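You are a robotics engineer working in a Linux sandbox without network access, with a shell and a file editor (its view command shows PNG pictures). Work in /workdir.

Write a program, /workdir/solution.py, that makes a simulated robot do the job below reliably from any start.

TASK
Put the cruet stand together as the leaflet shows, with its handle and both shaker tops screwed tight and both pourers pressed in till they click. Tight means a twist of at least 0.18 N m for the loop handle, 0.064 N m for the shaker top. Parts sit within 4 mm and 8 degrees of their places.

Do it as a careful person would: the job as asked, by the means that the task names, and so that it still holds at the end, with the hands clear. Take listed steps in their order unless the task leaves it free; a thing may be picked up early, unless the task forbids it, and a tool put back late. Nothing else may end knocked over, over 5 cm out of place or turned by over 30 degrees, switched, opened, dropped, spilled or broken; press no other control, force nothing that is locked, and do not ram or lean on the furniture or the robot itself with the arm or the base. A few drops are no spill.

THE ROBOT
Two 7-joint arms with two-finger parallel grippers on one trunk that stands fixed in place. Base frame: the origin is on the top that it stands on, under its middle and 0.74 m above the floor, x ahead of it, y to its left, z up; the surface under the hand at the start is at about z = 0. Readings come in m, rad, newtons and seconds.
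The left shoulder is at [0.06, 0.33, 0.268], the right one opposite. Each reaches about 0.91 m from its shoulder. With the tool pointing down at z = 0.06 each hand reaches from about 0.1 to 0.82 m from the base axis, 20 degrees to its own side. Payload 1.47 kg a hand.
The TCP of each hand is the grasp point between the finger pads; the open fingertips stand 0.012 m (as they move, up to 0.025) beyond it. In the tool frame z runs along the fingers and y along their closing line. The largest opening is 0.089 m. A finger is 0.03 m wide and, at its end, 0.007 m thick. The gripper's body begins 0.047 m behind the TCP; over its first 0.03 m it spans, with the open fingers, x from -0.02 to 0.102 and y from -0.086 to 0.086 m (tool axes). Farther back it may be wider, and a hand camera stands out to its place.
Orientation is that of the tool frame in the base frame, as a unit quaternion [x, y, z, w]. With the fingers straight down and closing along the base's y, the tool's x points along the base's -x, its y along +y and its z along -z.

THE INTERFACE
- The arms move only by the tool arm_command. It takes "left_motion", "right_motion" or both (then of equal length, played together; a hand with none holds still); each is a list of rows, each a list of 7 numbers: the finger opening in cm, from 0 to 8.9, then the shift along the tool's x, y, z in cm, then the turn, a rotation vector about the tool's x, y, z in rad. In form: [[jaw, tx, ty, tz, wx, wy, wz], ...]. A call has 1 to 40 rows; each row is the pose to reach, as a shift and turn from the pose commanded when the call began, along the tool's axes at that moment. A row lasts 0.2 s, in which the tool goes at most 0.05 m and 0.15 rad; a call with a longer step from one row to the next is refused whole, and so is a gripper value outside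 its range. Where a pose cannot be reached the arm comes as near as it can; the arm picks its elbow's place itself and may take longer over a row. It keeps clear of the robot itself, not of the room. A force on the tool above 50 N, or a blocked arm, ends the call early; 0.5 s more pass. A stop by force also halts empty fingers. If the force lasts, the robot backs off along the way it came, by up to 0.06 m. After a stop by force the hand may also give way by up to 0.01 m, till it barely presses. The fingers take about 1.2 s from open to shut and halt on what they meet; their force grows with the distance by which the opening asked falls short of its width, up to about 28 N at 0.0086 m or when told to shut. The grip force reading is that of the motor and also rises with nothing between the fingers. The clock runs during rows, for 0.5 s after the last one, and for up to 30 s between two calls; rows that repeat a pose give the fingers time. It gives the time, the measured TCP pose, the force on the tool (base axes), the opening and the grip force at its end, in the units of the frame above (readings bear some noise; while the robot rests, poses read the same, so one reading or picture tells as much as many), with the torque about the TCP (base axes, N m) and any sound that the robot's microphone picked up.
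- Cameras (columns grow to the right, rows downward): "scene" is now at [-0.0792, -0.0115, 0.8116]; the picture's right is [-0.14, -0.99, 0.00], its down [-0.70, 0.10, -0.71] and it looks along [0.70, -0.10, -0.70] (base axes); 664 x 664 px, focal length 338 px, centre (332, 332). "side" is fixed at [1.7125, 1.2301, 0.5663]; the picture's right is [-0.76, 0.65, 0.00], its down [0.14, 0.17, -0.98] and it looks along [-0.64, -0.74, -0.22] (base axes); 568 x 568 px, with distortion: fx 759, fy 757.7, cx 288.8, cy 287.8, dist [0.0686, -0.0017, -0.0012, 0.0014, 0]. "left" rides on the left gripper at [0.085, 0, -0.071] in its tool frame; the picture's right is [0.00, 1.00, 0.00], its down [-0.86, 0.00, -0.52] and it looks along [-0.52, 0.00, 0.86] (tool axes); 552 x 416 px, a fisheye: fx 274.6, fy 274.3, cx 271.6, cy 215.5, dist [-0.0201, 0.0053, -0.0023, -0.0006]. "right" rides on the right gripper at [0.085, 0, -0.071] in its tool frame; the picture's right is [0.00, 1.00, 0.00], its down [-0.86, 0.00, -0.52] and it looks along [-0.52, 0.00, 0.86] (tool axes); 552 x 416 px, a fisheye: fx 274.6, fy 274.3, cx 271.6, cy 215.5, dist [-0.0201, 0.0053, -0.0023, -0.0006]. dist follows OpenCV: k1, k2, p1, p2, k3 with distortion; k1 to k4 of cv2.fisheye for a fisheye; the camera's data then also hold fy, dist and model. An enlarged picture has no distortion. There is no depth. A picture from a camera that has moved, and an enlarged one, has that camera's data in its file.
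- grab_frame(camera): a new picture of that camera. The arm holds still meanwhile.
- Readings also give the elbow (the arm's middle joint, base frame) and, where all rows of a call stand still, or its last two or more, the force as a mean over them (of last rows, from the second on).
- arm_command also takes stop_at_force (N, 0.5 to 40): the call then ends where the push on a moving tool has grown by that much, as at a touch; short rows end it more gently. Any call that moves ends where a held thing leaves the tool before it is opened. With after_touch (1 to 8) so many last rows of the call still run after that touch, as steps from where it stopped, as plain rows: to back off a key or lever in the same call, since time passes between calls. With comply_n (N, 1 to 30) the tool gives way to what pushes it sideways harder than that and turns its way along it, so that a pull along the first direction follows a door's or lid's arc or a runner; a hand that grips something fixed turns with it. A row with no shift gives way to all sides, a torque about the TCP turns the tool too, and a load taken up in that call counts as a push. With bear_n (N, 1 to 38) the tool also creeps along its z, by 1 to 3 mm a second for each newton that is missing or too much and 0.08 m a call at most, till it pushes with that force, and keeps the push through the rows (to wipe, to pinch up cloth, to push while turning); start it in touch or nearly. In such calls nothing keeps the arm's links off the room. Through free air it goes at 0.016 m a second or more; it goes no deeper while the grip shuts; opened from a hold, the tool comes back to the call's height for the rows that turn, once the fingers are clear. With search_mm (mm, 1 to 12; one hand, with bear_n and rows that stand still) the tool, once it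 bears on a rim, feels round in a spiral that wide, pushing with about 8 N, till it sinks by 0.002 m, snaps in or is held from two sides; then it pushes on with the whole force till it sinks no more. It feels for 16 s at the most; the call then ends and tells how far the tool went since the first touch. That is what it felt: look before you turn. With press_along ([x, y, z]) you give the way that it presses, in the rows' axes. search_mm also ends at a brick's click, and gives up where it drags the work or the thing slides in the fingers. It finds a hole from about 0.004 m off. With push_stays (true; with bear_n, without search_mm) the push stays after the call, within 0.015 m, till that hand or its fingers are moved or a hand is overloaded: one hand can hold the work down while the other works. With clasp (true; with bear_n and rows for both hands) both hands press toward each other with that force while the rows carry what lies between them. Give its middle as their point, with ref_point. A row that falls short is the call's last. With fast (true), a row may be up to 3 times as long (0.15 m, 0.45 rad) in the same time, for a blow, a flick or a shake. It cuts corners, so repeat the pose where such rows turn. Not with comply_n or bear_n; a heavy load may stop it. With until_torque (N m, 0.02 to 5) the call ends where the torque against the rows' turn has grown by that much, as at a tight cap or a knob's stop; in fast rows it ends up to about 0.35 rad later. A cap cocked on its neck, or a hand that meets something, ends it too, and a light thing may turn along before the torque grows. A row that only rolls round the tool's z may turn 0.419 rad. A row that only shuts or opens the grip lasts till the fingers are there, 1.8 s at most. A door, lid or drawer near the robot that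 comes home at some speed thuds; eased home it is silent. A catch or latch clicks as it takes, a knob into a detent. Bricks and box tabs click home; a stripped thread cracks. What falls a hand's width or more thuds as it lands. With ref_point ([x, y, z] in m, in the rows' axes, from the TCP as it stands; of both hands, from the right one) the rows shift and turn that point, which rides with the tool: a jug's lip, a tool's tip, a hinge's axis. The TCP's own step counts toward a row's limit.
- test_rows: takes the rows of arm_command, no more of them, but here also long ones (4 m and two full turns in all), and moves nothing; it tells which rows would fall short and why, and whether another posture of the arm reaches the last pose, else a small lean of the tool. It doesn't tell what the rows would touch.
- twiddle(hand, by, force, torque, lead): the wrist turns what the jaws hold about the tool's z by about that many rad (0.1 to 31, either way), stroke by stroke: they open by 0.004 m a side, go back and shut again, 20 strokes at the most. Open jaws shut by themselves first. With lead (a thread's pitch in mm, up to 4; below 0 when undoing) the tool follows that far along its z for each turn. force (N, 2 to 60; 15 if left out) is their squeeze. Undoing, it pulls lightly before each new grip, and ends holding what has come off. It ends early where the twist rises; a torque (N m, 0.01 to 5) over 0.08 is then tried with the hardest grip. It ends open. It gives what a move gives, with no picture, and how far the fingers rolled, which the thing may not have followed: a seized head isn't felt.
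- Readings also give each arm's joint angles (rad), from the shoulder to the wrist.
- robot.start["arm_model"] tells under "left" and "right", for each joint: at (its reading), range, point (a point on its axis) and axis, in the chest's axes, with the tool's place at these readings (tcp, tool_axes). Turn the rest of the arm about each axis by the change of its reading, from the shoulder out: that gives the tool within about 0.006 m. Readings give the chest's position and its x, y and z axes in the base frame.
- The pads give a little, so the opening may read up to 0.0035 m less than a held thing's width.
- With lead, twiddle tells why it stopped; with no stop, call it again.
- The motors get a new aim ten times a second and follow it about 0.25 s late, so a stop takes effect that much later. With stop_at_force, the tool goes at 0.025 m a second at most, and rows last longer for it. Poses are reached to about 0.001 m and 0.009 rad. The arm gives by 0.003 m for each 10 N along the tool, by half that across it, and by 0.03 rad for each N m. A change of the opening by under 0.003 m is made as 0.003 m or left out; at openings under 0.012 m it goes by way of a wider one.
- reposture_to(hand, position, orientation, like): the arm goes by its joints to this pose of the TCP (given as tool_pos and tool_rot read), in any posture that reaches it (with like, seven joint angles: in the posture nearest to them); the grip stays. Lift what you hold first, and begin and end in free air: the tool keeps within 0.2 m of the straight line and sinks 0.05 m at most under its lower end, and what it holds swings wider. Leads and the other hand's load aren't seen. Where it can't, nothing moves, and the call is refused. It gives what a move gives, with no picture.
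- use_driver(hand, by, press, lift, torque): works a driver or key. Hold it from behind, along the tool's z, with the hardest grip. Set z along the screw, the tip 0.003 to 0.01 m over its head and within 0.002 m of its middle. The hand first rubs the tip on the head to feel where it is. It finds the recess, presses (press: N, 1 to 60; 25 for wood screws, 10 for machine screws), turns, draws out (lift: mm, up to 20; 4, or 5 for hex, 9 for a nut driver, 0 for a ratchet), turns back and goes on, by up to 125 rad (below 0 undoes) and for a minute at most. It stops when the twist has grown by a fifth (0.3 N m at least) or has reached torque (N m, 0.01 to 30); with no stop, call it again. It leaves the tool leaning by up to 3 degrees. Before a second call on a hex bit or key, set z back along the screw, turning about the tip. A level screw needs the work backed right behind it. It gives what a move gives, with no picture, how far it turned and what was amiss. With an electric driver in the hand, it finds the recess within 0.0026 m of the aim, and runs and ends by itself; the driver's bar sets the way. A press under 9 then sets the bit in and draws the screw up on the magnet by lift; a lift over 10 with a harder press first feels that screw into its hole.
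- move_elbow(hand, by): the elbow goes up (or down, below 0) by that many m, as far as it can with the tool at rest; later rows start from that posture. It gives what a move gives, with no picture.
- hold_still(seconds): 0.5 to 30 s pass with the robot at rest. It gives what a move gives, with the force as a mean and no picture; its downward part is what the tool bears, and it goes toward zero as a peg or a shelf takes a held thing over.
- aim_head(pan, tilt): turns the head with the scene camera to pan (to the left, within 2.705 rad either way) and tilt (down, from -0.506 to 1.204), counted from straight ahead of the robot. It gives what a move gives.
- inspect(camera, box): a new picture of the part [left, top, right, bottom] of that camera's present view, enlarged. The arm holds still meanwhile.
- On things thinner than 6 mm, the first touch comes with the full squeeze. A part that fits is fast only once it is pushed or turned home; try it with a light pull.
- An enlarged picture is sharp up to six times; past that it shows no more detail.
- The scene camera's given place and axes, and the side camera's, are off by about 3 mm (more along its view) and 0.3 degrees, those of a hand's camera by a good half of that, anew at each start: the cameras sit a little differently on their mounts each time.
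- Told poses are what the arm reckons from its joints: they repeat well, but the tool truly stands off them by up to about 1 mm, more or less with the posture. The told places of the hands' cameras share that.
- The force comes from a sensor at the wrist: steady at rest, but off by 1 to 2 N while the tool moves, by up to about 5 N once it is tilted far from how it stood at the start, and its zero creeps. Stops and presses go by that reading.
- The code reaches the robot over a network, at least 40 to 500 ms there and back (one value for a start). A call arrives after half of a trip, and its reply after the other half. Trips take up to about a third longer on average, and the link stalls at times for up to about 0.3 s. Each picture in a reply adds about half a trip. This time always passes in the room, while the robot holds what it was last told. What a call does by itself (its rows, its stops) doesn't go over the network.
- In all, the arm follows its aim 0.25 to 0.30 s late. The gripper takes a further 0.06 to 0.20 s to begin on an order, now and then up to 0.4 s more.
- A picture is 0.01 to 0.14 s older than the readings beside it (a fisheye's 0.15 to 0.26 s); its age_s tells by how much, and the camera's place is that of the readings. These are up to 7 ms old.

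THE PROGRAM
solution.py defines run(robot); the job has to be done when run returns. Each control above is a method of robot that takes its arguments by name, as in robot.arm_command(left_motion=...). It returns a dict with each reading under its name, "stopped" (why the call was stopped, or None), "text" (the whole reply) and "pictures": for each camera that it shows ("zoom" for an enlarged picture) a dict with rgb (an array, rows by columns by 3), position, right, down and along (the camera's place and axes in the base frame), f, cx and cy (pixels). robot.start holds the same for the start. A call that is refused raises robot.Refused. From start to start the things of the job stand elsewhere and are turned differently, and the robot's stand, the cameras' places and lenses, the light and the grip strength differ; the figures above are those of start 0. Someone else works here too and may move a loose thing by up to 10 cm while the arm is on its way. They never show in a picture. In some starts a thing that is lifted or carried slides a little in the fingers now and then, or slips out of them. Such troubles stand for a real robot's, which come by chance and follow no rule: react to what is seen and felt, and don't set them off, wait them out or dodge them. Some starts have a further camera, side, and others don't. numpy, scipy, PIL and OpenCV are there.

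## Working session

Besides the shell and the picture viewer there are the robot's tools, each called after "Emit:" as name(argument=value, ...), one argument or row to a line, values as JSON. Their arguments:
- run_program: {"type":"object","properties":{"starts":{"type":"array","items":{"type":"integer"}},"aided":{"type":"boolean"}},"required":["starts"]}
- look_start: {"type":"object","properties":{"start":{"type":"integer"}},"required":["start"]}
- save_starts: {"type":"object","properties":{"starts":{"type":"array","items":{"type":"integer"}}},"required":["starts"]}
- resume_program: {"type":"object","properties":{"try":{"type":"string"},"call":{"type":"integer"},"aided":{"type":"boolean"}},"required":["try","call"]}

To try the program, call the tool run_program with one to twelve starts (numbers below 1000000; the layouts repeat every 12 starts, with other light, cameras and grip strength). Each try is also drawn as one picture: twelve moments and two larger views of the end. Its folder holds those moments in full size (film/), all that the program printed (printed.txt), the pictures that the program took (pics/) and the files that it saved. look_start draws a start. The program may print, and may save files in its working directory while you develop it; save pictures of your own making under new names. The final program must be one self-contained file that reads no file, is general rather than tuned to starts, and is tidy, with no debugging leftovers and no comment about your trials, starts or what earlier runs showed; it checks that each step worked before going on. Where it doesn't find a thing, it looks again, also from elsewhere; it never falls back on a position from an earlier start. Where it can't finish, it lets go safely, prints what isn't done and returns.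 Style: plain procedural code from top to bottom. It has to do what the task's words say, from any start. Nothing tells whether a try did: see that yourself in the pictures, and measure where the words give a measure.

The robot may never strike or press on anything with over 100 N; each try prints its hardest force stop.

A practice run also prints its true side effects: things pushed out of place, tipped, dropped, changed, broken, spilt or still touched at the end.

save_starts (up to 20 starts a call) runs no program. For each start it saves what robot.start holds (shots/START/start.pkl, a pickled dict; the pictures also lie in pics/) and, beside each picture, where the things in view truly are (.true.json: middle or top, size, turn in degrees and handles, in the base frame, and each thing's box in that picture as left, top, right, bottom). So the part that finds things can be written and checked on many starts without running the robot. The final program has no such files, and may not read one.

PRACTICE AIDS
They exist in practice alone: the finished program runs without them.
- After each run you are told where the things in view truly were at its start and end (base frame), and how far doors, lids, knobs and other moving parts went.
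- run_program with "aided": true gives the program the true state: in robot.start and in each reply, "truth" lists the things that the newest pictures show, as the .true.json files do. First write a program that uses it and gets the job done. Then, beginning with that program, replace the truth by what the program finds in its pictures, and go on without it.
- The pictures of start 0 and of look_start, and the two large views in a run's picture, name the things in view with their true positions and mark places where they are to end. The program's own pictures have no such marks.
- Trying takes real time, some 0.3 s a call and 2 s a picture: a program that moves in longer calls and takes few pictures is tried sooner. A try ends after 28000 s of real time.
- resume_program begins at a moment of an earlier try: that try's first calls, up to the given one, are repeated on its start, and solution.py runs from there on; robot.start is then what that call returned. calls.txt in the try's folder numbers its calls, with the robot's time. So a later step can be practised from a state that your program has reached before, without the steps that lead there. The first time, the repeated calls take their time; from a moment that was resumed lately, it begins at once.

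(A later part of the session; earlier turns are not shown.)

Emit:
run_program(
  starts=[1,2,3,5,6,8,9,10,11],
  aided=true,
)

```text
start 1: the program ran to its end; ended at 1354 s after 647 calls; force stops 0; side effects: none; picture: runs/034_start1/film.png
truly, at the start (base frame, m): cruet stand dish middle [0.516, 0.138, 0.044], turned 177.0 degrees; ring carrier middle [0.425, -0.17, 0.038], turned 99.0 degrees; oil cruet middle [0.569, -0.092, 0.059], turned 99.0 degrees; vinegar cruet middle [0.411, 0.348, 0.059], turned 90.0 degrees; salt shaker middle [0.511, 0.349, 0.035], turned 90.0 degrees; pepper shaker middle [0.581, -0.171, 0.035], turned 99.0 degrees; toothpick holder middle [0.601, 0.344, 0.038], turned 90.0 degrees; loop handle middle [0.533, -0.254, 0.052], turned 99.0 degrees; pourer middle [0.417, 0.42, 0.016], turned 71.0 degrees; pourer middle [0.606, 0.579, 0.012], turned 175.0 degrees; shaker top middle [0.495, 0.446, 0.013], turned 137.0 degrees; shaker top middle [0.565, 0.394, 0.013], turned 75.0 degrees; cruet leaflet middle [0.169, 0.005, 0.133], turned 89.0 degrees; left cruet tray middle [0.482, -0.181, 0.01], turned 99.0 degrees; right cruet tray middle [0.511, 0.419, 0.008], turned 90.0 degrees
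truly, at the end (base frame, m): cruet stand dish middle [0.499, 0.07, 0.044], turned 129.0 degrees; ring carrier middle [0.506, 0.075, 0.04], turned 129.0 degrees; oil cruet middle [0.5, 0.022, 0.061], turned 142.0 degrees; vinegar cruet middle [0.454, 0.079, 0.061], turned 80.0 degrees; salt shaker middle [0.549, 0.049, 0.037], turned -60.0 degrees; pepper shaker middle [0.491, 0.121, 0.037], turned 155.0 degrees; toothpick holder middle [0.538, 0.101, 0.04], turned 70.0 degrees; loop handle middle [0.499, 0.07, 0.122], turned -51.0 degrees; pourer middle [0.454, 0.079, 0.131], turned -157.0 degrees; pourer middle [0.5, 0.022, 0.131], turned 78.0 degrees; shaker top middle [0.549, 0.049, 0.065], turned -94.0 degrees; shaker top middle [0.491, 0.121, 0.065], turned -56.0 degrees; right cruet tray middle [0.511, 0.419, 0.008], turned 90.0 degrees; red staff t-shirt middle [0.463, 0.737, 0.044], its own corners (two of the hem, then the upper outer ends) [[0.472, 0.642, 0.005], [0.444, 0.747, 0.002], [0.592, 0.656, 0.012], [0.403, 0.667, 0.001]], the middle of its top edge [0.495, 0.848, 0.005], 12% lying open
Mishap: the salt is not where it should be.
Mishap: the pourer 2 has slipped out of the fingers.
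The cruet stand is together.

start 2: the program ran to its end; ended at 1227 s after 590 calls; force stops 0; side effects: none; picture: runs/034_start2/film.png
truly, at the start (base frame, m): cruet stand dish middle [0.638, -0.126, 0.044], turned -172.0 degrees; ring carrier middle [0.466, -0.446, 0.038], turned 86.0 degrees; oil cruet middle [0.624, -0.401, 0.059], turned 86.0 degrees; vinegar cruet middle [0.447, 0.105, 0.059], turned 90.0 degrees; salt shaker middle [0.547, 0.105, 0.035], turned 90.0 degrees; pepper shaker middle [0.619, -0.481, 0.035], turned 86.0 degrees; toothpick holder middle [0.637, 0.1, 0.038], turned 90.0 degrees; loop handle middle [0.554, -0.552, 0.052], turned 86.0 degrees; pourer middle [0.598, 0.222, 0.016], turned -60.0 degrees; pourer middle [0.594, 0.294, 0.017], turned -76.0 degrees; shaker top middle [0.491, 0.182, 0.013], turned -74.0 degrees; shaker top middle [0.505, 0.341, 0.009], turned 60.0 degrees; cruet leaflet middle [0.223, -0.061, 0.133], turned 90.0 degrees; right cruet tray middle [0.547, 0.175, 0.008], turned 90.0 degrees; red staff t-shirt middle [0.513, 0.487, 0.044], its own corners (two of the hem, then the upper outer ends) [[0.521, 0.392, 0.005], [0.494, 0.497, 0.002], [0.642, 0.406, 0.012], [0.453, 0.417, 0.001]], the middle of its top edge [0.545, 0.597, 0.005], 12% lying open
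truly, at the end (base frame, m): cruet stand dish middle [0.499, -0.069, 0.044], turned 166.0 degrees; ring carrier middle [0.501, -0.062, 0.04], turned 166.0 degrees; oil cruet middle [0.528, -0.107, 0.061], turned 45.0 degrees; vinegar cruet middle [0.458, -0.09, 0.061], turned -11.0 degrees; salt shaker middle [0.551, -0.056, 0.037], turned 12.0 degrees; pepper shaker middle [0.459, -0.032, 0.037], turned -132.0 degrees; toothpick holder middle [0.512, -0.021, 0.04], turned 99.0 degrees; loop handle middle [0.499, -0.069, 0.122], turned 172.0 degrees; pourer middle [0.528, -0.107, 0.131], turned -124.0 degrees; pourer middle [0.458, -0.09, 0.131], turned 175.0 degrees; shaker top middle [0.551, -0.056, 0.065], turned 108.0 degrees; shaker top middle [0.459, -0.032, 0.065], turned -147.0 degrees; red staff t-shirt middle [0.513, 0.487, 0.044], its own corners (two of the hem, then the upper outer ends) [[0.521, 0.392, 0.005], [0.494, 0.497, 0.002], [0.642, 0.406, 0.012], [0.453, 0.417, 0.001]], the middle of its top edge [0.545, 0.597, 0.005], 12% lying open; left cruet tray middle [0.519, -0.469, 0.01], turned 86.0 degrees
The cruet stand is together.

start 3: the program did not end by itself; ended at 36 s after 37 calls; force stops 0; side effects: none; picture: runs/034_start3/film.png
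truly, at the start (base frame, m): cruet stand dish middle [0.522, -0.132, 0.044], turned 4.0 degrees; ring carrier middle [0.448, -0.5, 0.038], turned 91.0 degrees; oil cruet middle [0.601, -0.443, 0.059], turned 91.0 degrees; vinegar cruet middle [0.447, 0.105, 0.059], turned 90.0 degrees; salt shaker middle [0.547, 0.105, 0.035], turned 90.0 degrees; pepper shaker middle [0.602, -0.523, 0.035], turned 91.0 degrees; toothpick holder middle [0.637, 0.1, 0.038], turned 90.0 degrees; loop handle middle [0.543, -0.599, 0.052], turned 91.0 degrees; pourer middle [0.543, 0.19, 0.016], turned -87.0 degrees; pourer middle [0.451, 0.175, 0.016], turned 150.0 degrees; shaker top middle [0.599, 0.204, 0.013], turned -80.0 degrees; shaker top middle [0.484, 0.338, 0.009], turned -84.0 degrees; cruet leaflet middle [0.227, -0.126, 0.133], turned 88.0 degrees; right cruet tray middle [0.547, 0.175, 0.008], turned 90.0 degrees
truly, at the end (base frame, m): cruet stand dish middle [0.522, -0.132, 0.044], turned 4.0 degrees; ring carrier middle [0.448, -0.5, 0.038], turned 91.0 degrees; oil cruet middle [0.601, -0.443, 0.059], turned 91.0 degrees; vinegar cruet middle [0.447, 0.105, 0.059], turned 90.0 degrees; salt shaker middle [0.547, 0.105, 0.035], turned 90.0 degrees; pepper shaker middle [0.602, -0.523, 0.035], turned 91.0 degrees; toothpick holder middle [0.637, 0.1, 0.038], turned 90.0 degrees; loop handle middle [0.543, -0.599, 0.052], turned 91.0 degrees; pourer middle [0.543, 0.19, 0.016], turned -87.0 degrees; pourer middle [0.451, 0.175, 0.016], turned 150.0 degrees; shaker top middle [0.599, 0.204, 0.013], turned -80.0 degrees; shaker top middle [0.484, 0.338, 0.009], turned -84.0 degrees; red staff t-shirt middle [0.513, 0.487, 0.044], its own corners (two of the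 hem, then the upper outer ends) [[0.521, 0.392, 0.005], [0.494, 0.497, 0.002], [0.642, 0.406, 0.012], [0.453, 0.417, 0.001]], the middle of its top edge [0.545, 0.597, 0.005], 12% lying open; left cruet tray middle [0.502, -0.519, 0.01], turned 91.0 degrees

start 5: the program ran to its end; ended at 1247 s after 623 calls; force stops 0; side effects: none; picture: runs/034_start5/film.png
truly, at the start (base frame, m): cruet stand dish middle [0.586, -0.139, 0.044], turned 12.0 degrees; ring carrier middle [0.47, -0.462, 0.038], turned 98.0 degrees; oil cruet middle [0.616, -0.387, 0.059], turned 98.0 degrees; vinegar cruet middle [0.468, 0.095, 0.059], turned 96.0 degrees; salt shaker middle [0.567, 0.106, 0.035], turned 96.0 degrees; pepper shaker middle [0.627, -0.466, 0.035], turned 98.0 degrees; toothpick holder middle [0.657, 0.111, 0.038], turned 96.0 degrees; loop handle middle [0.577, -0.548, 0.052], turned 98.0 degrees; pourer middle [0.673, 0.288, 0.016], turned -13.0 degrees; pourer middle [0.584, 0.257, 0.016], turned -43.0 degrees; shaker top middle [0.468, 0.194, 0.013], turned 83.0 degrees; shaker top middle [0.56, 0.185, 0.013], turned 75.0 degrees; cruet leaflet middle [0.223, -0.038, 0.133], turned 86.0 degrees; right cruet tray middle [0.56, 0.176, 0.008], turned 96.0 degrees; red staff t-shirt middle [0.513, 0.487, 0.044], its own corners (two of the hem, then the upper outer ends) [[0.521, 0.392, 0.005], [0.494, 0.497, 0.002], [0.642, 0.406, 0.012], [0.453, 0.417, 0.001]], the middle of its top edge [0.545, 0.597, 0.005], 12% lying open; left cruet tray middle [0.527, -0.474, 0.01], turned 98.0 degrees
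truly, at the end (base frame, m): cruet stand dish middle [0.543, -0.072, 0.044], turned 66.0 degrees; ring carrier middle [0.536, -0.069, 0.04], turned -114.0 degrees; oil cruet middle [0.585, -0.052, 0.061], turned 137.0 degrees; vinegar cruet middle [0.557, -0.117, 0.061], turned 76.0 degrees; salt shaker middle [0.539, -0.019, 0.037], turned 120.0 degrees; pepper shaker middle [0.501, -0.105, 0.037], turned 7.0 degrees; toothpick holder middle [0.496, -0.052, 0.04], turned -45.0 degrees; loop handle middle [0.543, -0.072, 0.122], turned -108.0 degrees; pourer middle [0.585, -0.052, 0.131], turned 71.0 degrees; pourer middle [0.557, -0.117, 0.131], turned -79.0 degrees; shaker top middle [0.539, -0.019, 0.065], turned -3.0 degrees; shaker top middle [0.501, -0.105, 0.065], turned 114.0 degrees; red staff t-shirt middle [0.513, 0.487, 0.044], its own corners (two of the hem, then the upper outer ends) [[0.521, 0.392, 0.005], [0.494, 0.497, 0.002], [0.642, 0.406, 0.012], [0.453, 0.417, 0.001]], the middle of its top edge [0.545, 0.597, 0.005], 12% lying open; left cruet tray middle [0.527, -0.474, 0.01], turned 98.0 degrees
The cruet stand is together.

start 6: the program ran to its end; ended at 1269 s after 634 calls; force stops 0; side effects: none; picture: runs/034_start6/film.png
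truly, at the start (base frame, m): cruet stand dish middle [0.563, -0.036, 0.044], turned 49.0 degrees; ring carrier middle [0.437, -0.322, 0.038], turned 81.0 degrees; oil cruet middle [0.598, -0.292, 0.059], turned 81.0 degrees; vinegar cruet middle [0.389, 0.264, 0.059], turned 89.0 degrees; salt shaker middle [0.489, 0.261, 0.035], turned 89.0 degrees; pepper shaker middle [0.585, -0.371, 0.035], turned 81.0 degrees; toothpick holder middle [0.579, 0.254, 0.038], turned 89.0 degrees; loop handle middle [0.514, -0.436, 0.052], turned 81.0 degrees; pourer middle [0.445, 0.474, 0.015], turned 97.0 degrees; pourer middle [0.391, 0.329, 0.016], turned -118.0 degrees; shaker top middle [0.607, 0.337, 0.013], turned -64.0 degrees; shaker top middle [0.481, 0.35, 0.013], turned 137.0 degrees; cruet leaflet middle [0.169, 0.002, 0.133], turned 87.0 degrees; right cruet tray middle [0.491, 0.331, 0.008], turned 89.0 degrees; left cruet tray middle [0.487, -0.35, 0.01], turned 81.0 degrees
truly, at the end (base frame, m): cruet stand dish middle [0.503, 0.009, 0.044], turned 50.0 degrees; ring carrier middle [0.497, 0.014, 0.04], turned -131.0 degrees; oil cruet middle [0.55, 0.017, 0.061], turned 91.0 degrees; vinegar cruet middle [0.502, -0.038, 0.061], turned 37.0 degrees; salt shaker middle [0.513, 0.061, 0.037], turned 43.0 degrees; pepper shaker middle [0.452, -0.01, 0.037], turned -97.0 degrees; toothpick holder middle [0.465, 0.042, 0.04], turned -112.0 degrees; loop handle middle [0.503, 0.009, 0.122], turned -129.0 degrees; pourer middle [0.55, 0.017, 0.131], turned 52.0 degrees; pourer middle [0.502, -0.038, 0.131], turned -121.0 degrees; shaker top middle [0.452, -0.01, 0.065], turned 39.0 degrees; shaker top middle [0.513, 0.061, 0.065], turned -29.0 degrees; red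 staff t-shirt middle [0.462, 0.637, 0.044], its own corners (two of the hem, then the upper outer ends) [[0.471, 0.543, 0.005], [0.443, 0.647, 0.002], [0.592, 0.556, 0.012], [0.403, 0.567, 0.001]], the middle of its top edge [0.495, 0.748, 0.005], 12% lying open; left cruet tray middle [0.487, -0.35, 0.01], turned 81.0 degrees; right cruet tray middle [0.491, 0.331, 0.008], turned 89.0 degrees
Mishap: the carrier is not where it should be.
The cruet stand is together.

start 8: the program ran to its end; ended at 1202 s after 582 calls; force stops 0; side effects: none; picture: runs/034_start8/film.png
truly, at the start (base frame, m): cruet stand dish middle [0.613, -0.135, 0.044], turned 176.0 degrees; ring carrier middle [0.492, -0.409, 0.038], turned 91.0 degrees; oil cruet middle [0.646, -0.353, 0.059], turned 91.0 degrees; vinegar cruet middle [0.447, 0.105, 0.059], turned 90.0 degrees; salt shaker middle [0.547, 0.105, 0.035], turned 90.0 degrees; pepper shaker middle [0.647, -0.433, 0.035], turned 91.0 degrees; toothpick holder middle [0.637, 0.1, 0.038], turned 90.0 degrees; loop handle middle [0.587, -0.508, 0.052], turned 91.0 degrees; pourer middle [0.629, 0.316, 0.015], turned 66.0 degrees; pourer middle [0.481, 0.153, 0.016], turned 159.0 degrees; shaker top middle [0.584, 0.162, 0.013], turned 5.0 degrees; shaker top middle [0.553, 0.342, 0.009], turned 46.0 degrees; cruet leaflet middle [0.223, -0.028, 0.133], turned 100.0 degrees; right cruet tray middle [0.547, 0.175, 0.008], turned 90.0 degrees; red staff t-shirt middle [0.513, 0.487, 0.044], its own corners (two of the hem, then the upper outer ends) [[0.521, 0.392, 0.005], [0.494, 0.497, 0.002], [0.642, 0.406, 0.012], [0.453, 0.417, 0.001]], the middle of its top edge [0.545, 0.597, 0.005], 12%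 lying open
truly, at the end (base frame, m): cruet stand dish middle [0.503, -0.082, 0.044], turned -111.0 degrees; ring carrier middle [0.496, -0.079, 0.04], turned -112.0 degrees; oil cruet middle [0.545, -0.059, 0.061], turned 120.0 degrees; vinegar cruet middle [0.518, -0.126, 0.061], turned 79.0 degrees; salt shaker middle [0.497, -0.029, 0.037], turned 110.0 degrees; pepper shaker middle [0.461, -0.117, 0.037], turned -106.0 degrees; toothpick holder middle [0.456, -0.062, 0.04], turned -172.0 degrees; loop handle middle [0.503, -0.082, 0.122], turned -111.0 degrees; pourer middle [0.518, -0.126, 0.131], turned -100.0 degrees; pourer middle [0.545, -0.059, 0.131], turned 40.0 degrees; shaker top middle [0.461, -0.117, 0.065], turned -71.0 degrees; shaker top middle [0.497, -0.029, 0.065], turned 166.0 degrees; red staff t-shirt middle [0.513, 0.487, 0.044], its own corners (two of the hem, then the upper outer ends) [[0.521, 0.392, 0.005], [0.494, 0.497, 0.002], [0.642, 0.406, 0.012], [0.453, 0.417, 0.001]], the middle of its top edge [0.545, 0.597, 0.005], 12% lying open; left cruet tray middle [0.547, -0.429, 0.01], turned 91.0 degrees
The cruet stand is together.

start 9: the program ran to its end; ended at 1404 s after 685 calls; force stops 0; side effects: none; picture: runs/034_start9/film.png
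truly, at the start (base frame, m): cruet stand dish middle [0.589, -0.125, 0.044], turned -151.0 degrees; ring carrier middle [0.476, -0.408, 0.038], turned 87.0 degrees; oil cruet middle [0.633, -0.362, 0.059], turned 87.0 degrees; vinegar cruet middle [0.463, 0.099, 0.059], turned 90.0 degrees; salt shaker middle [0.563, 0.099, 0.035], turned 90.0 degrees; pepper shaker middle [0.629, -0.442, 0.035], turned 87.0 degrees; toothpick holder middle [0.653, 0.093, 0.038], turned 90.0 degrees; loop handle middle [0.565, -0.513, 0.052], turned 87.0 degrees; pourer middle [0.527, 0.221, 0.016], turned -136.0 degrees; pourer middle [0.449, 0.318, 0.014], turned 109.0 degrees; shaker top middle [0.624, 0.272, 0.013], turned 17.0 degrees; shaker top middle [0.58, 0.18, 0.013], turned 35.0 degrees; cruet leaflet middle [0.231, -0.037, 0.133], turned 98.0 degrees; right cruet tray middle [0.563, 0.169, 0.008], turned 90.0 degrees; left cruet tray middle [0.529, -0.431, 0.01], turned 87.0 degrees; red staff t-shirt middle [0.513, 0.487, 0.044], its own corners (two of the hem, then the upper outer ends) [[0.521, 0.392, 0.005], [0.494, 0.497, 0.002], [0.642, 0.406, 0.012], [0.453, 0.417, 0.001]], the middle of its top edge [0.545, 0.597, 0.005], 12% lying open
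truly, at the end (base frame, m): cruet stand dish middle [0.502, -0.081, 0.044], turned -112.0 degrees; ring carrier middle [0.494, -0.078, 0.04], turned -113.0 degrees; oil cruet middle [0.543, -0.061, 0.061], turned 119.0 degrees; vinegar cruet middle [0.516, -0.126, 0.061], turned 69.0 degrees; salt shaker middle [0.497, -0.027, 0.037], turned 85.0 degrees; pepper shaker middle [0.459, -0.116, 0.037], turned -120.0 degrees; toothpick holder middle [0.455, -0.062, 0.04], turned 168.0 degrees; loop handle middle [0.502, -0.081, 0.122], turned -108.0 degrees; pourer middle [0.543, -0.061, 0.131], turned 61.0 degrees; pourer middle [0.516, -0.126, 0.131], turned -66.0 degrees; shaker top middle [0.497, -0.027, 0.065], turned -68.0 degrees; shaker top middle [0.459, -0.116, 0.065], turned -178.0 degrees; red staff t-shirt middle [0.513, 0.487, 0.044], its own corners (two of the hem, then the upper outer ends) [[0.521, 0.392, 0.005], [0.494, 0.497, 0.002], [0.642, 0.406, 0.012], [0.453, 0.417, 0.001]], the middle of its top edge [0.545, 0.597, 0.005], 12% lying open; left cruet tray middle [0.529, -0.431, 0.01], turned 87.0 degrees
The cruet stand is together.

start 10: the program did not end by itself; ended at 37 s after 39 calls; force stops 0; side effects: none; picture: runs/034_start10/film.png
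truly, at the start (base frame, m): cruet stand dish middle [0.637, -0.096, 0.044], turned 179.0 degrees; ring carrier middle [0.498, -0.452, 0.038], turned 80.0 degrees; oil cruet middle [0.659, -0.424, 0.059], turned 80.0 degrees; vinegar cruet middle [0.456, 0.109, 0.059], turned 87.0 degrees; salt shaker middle [0.556, 0.104, 0.035], turned 87.0 degrees; pepper shaker middle [0.646, -0.503, 0.035], turned 80.0 degrees; toothpick holder middle [0.646, 0.095, 0.038], turned 87.0 degrees; loop handle middle [0.574, -0.566, 0.052], turned 80.0 degrees; pourer middle [0.459, 0.224, 0.016], turned -68.0 degrees; pourer middle [0.51, 0.162, 0.016], turned 151.0 degrees; shaker top middle [0.583, 0.154, 0.013], turned 40.0 degrees; shaker top middle [0.664, 0.19, 0.013], turned 177.0 degrees; cruet leaflet middle [0.232, -0.117, 0.133], turned 92.0 degrees; right cruet tray middle [0.56, 0.174, 0.008], turned 87.0 degrees; red staff t-shirt middle [0.513, 0.487, 0.044], its own corners (two of the hem, then the upper outer ends) [[0.521, 0.392, 0.005], [0.494, 0.497, 0.002], [0.642, 0.406, 0.012], [0.453, 0.417, 0.001]], the middle of its top edge [0.545, 0.597, 0.005], 12% lying open
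truly, at the end (base frame, m): cruet stand dish middle [0.637, -0.096, 0.044], turned 179.0 degrees; ring carrier middle [0.498, -0.452, 0.038], turned 80.0 degrees; oil cruet middle [0.659, -0.424, 0.059], turned 80.0 degrees; vinegar cruet middle [0.456, 0.109, 0.059], turned 87.0 degrees; salt shaker middle [0.556, 0.104, 0.035], turned 87.0 degrees; pepper shaker middle [0.646, -0.503, 0.035], turned 80.0 degrees; toothpick holder middle [0.646, 0.095, 0.038], turned 87.0 degrees; loop handle middle [0.574, -0.566, 0.052], turned 80.0 degrees; pourer middle [0.459, 0.224, 0.016], turned -68.0 degrees; pourer middle [0.51, 0.162, 0.016], turned 151.0 degrees; shaker top middle [0.583, 0.154, 0.013], turned 40.0 degrees; shaker top middle [0.664, 0.19, 0.013], turned 177.0 degrees; red staff t-shirt middle [0.513, 0.487, 0.044], its own corners (two of the hem, then the upper outer ends) [[0.521, 0.392, 0.005], [0.494, 0.497, 0.002], [0.642, 0.406, 0.012], [0.453, 0.417, 0.001]], the middle of its top edge [0.545, 0.597, 0.005], 12% lying open; left cruet tray middle [0.548, -0.481, 0.01], turned 80.0 degrees

start 11: the program ran to its end; ended at 1350 s after 649 calls; force stops 0; side effects: none; picture: runs/034_start11/film.png
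truly, at the start (base frame, m): cruet stand dish middle [0.524, -0.066, 0.044], turned 64.0 degrees; ring carrier middle [0.431, -0.323, 0.038], turned 92.0 degrees; oil cruet middle [0.583, -0.263, 0.059], turned 92.0 degrees; vinegar cruet middle [0.397, 0.255, 0.059], turned 90.0 degrees; salt shaker middle [0.497, 0.255, 0.035], turned 90.0 degrees; pepper shaker middle [0.586, -0.343, 0.035], turned 92.0 degrees; toothpick holder middle [0.587, 0.25, 0.038], turned 90.0 degrees; loop handle middle [0.528, -0.42, 0.052], turned 92.0 degrees; pourer middle [0.514, 0.468, 0.014], turned 93.0 degrees; pourer middle [0.441, 0.425, 0.016], turned -75.0 degrees; shaker top middle [0.478, 0.334, 0.013], turned 153.0 degrees; shaker top middle [0.401, 0.365, 0.013], turned -43.0 degrees; cruet leaflet middle [0.164, 0.015, 0.133], turned 88.0 degrees; right cruet tray middle [0.497, 0.325, 0.008], turned 90.0 degrees
truly, at the end (base frame, m): cruet stand dish middle [0.503, 0.006, 0.044], turned 177.0 degrees; ring carrier middle [0.494, 0.006, 0.04], turned -93.0 degrees; oil cruet middle [0.534, 0.041, 0.061], turned 123.0 degrees; vinegar cruet middle [0.531, -0.031, 0.061], turned 63.0 degrees; salt shaker middle [0.479, 0.054, 0.037], turned 106.0 degrees; pepper shaker middle [0.473, -0.041, 0.037], turned -69.0 degrees; toothpick holder middle [0.452, 0.009, 0.04], turned -22.0 degrees; loop handle middle [0.503, 0.006, 0.122], turned -92.0 degrees; pourer middle [0.534, 0.041, 0.131], turned 60.0 degrees; pourer middle [0.531, -0.031, 0.131], turned -57.0 degrees; shaker top middle [0.479, 0.054, 0.065], turned 50.0 degrees; shaker top middle [0.473, -0.041, 0.065], turned -12.0 degrees; red staff t-shirt middle [0.462, 0.637, 0.044], its own corners (two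 of the hem, then the upper outer ends) [[0.471, 0.543, 0.005], [0.443, 0.647, 0.002], [0.592, 0.556, 0.012], [0.403, 0.567, 0.001]], the middle of its top edge [0.495, 0.748, 0.005], 12% lying open; left cruet tray middle [0.486, -0.341, 0.01], turned 92.0 degrees; right cruet tray middle [0.497, 0.325, 0.008], turned 90.0 degrees
Mishap: the vinegar has slipped out of the fingers.
The cruet stand is together.
```

```bash
cd /workdir; for s in 3 10; do ls -la runs/034_start$s | head -20; cat runs/034_start$s/printed.txt | tail -8; tail -5 runs/034_start$s/log.txt | cut -c1-160; tail -3 runs/034_start$s/calls.txt | cut -c1-200; done; grep -h "SURVEY s002" runs/034_*/log.txt; free -m; cat /sys/fs/cgroup/memory.max /sys/fs/cgroup/memory.peak /sys/fs/cgroup/memory.events 2>/dev/null
```

```text
total 9880
drwxr-xr-x  4 agent agent    4096 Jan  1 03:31 .
drwxr-xr-x 91 agent agent    4096 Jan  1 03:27 ..
-rw-r--r--  1 agent agent    8708 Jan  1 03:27 a001.pkl
-rw-r--r--  1 agent agent     701 Jan  1  1970 calls.txt
drwxr-xr-x  2 agent agent    4096 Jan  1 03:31 film
-rw-r--r--  1 agent agent 1097388 Jan  1  1970 film.png
-rw-r--r--  1 agent agent    1709 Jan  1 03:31 log.txt
drwxr-xr-x  2 agent agent    4096 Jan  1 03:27 pics
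-rw-r--r--  1 agent agent       0 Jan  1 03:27 printed.txt
-rw-r--r--  1 agent agent 8903248 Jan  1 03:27 s002.pkl
-rw-r--r--  1 agent agent   76459 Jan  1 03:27 solution.py
      search vinegar 0.59
      search pepper 0.72
      search salt 0.73
      search socket 1 0.88
      search socket 2 0.84
35 35.7 s inspect
36 35.9 s inspect
37 36.1 s inspect
total 9988
drwxr-xr-x  4 agent agent    4096 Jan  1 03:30 .
drwxr-xr-x 91 agent agent    4096 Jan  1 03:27 ..
-rw-r--r--  1 agent agent    9134 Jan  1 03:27 a001.pkl
-rw-r--r--  1 agent agent     744 Jan  1  1970 calls.txt
drwxr-xr-x  2 agent agent    4096 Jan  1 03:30 film
-rw-r--r--  1 agent agent 1088952 Jan  1  1970 film.png
-rw-r--r--  1 agent agent    1802 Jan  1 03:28 log.txt
drwxr-xr-x  2 agent agent    4096 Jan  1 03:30 pics
-rw-r--r--  1 agent agent       0 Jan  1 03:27 printed.txt
-rw-r--r--  1 agent agent 9023198 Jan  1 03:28 s002.pkl
-rw-r--r--  1 agent agent   76459 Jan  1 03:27 solution.py
#30 33 travel<survey r [469.9, -290.5, 339.4, -179.9, 15.1] F[-0.9, -0.2, -0.6] T0.03 w88.8 [0.4, -0.4, -0.2, 2.2, -0.2, 1.1, 0.2]
#35 36 travel<survey r [469.7, -480.2, 340.1, -180.0, 14.9] F[-0.5, -0.6, -1.1] T0.04 w88.8 [0.3, -0.4, -0.6, 2.1, -0.2, 1.1, -0.2]
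      search tray 1 0.88
      search tray 2 0.79
      search dish 0.80
37 36.5 s inspect
38 36.6 s inspect
39 36.8 s inspect
   SURVEY s002 missing [] 94 s
   SURVEY s002 missing [] 76 s
   SURVEY s002 missing [] 92 s
   SURVEY s002 missing [] 81 s
   SURVEY s002 missing [] 89 s
   SURVEY s002 missing [] 106 s
   SURVEY s002 missing [] 108 s
               total        used        free      shared  buff/cache   available
Mem:            3984         287        3786          13          68        3697
Swap:              0           0           0
```

```bash
cd /workdir; ls; wc -l dev/p/*; cat dev/build.sh; free -m; nproc
```

```text
__pycache__
dev
pics
runs
shots
solution.py
start0
  144 dev/p/1_head.py
  195 dev/p/2_arm.py
  178 dev/p/3_move.py
  205 dev/p/4_see.py
  241 dev/p/5_find.py
  509 dev/p/6_task.py
   40 dev/p/7_run.py
   94 dev/p/8_dev.py
    9 dev/p/9_resume.py
 1615 total
cd /workdir; cat dev/p/1_head.py dev/p/2_arm.py dev/p/3_move.py dev/p/4_see.py dev/p/5_find.py dev/p/6_task.py dev/p/7_run.py > solution.py
for f in "$@"; do cat dev/p/$f.py >> solution.py; done; python3 -m py_compile solution.py
               total        used        free      shared  buff/cache   available
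Mem:            3984         287        3786          13          68        3697
Swap:              0           0           0
2
```

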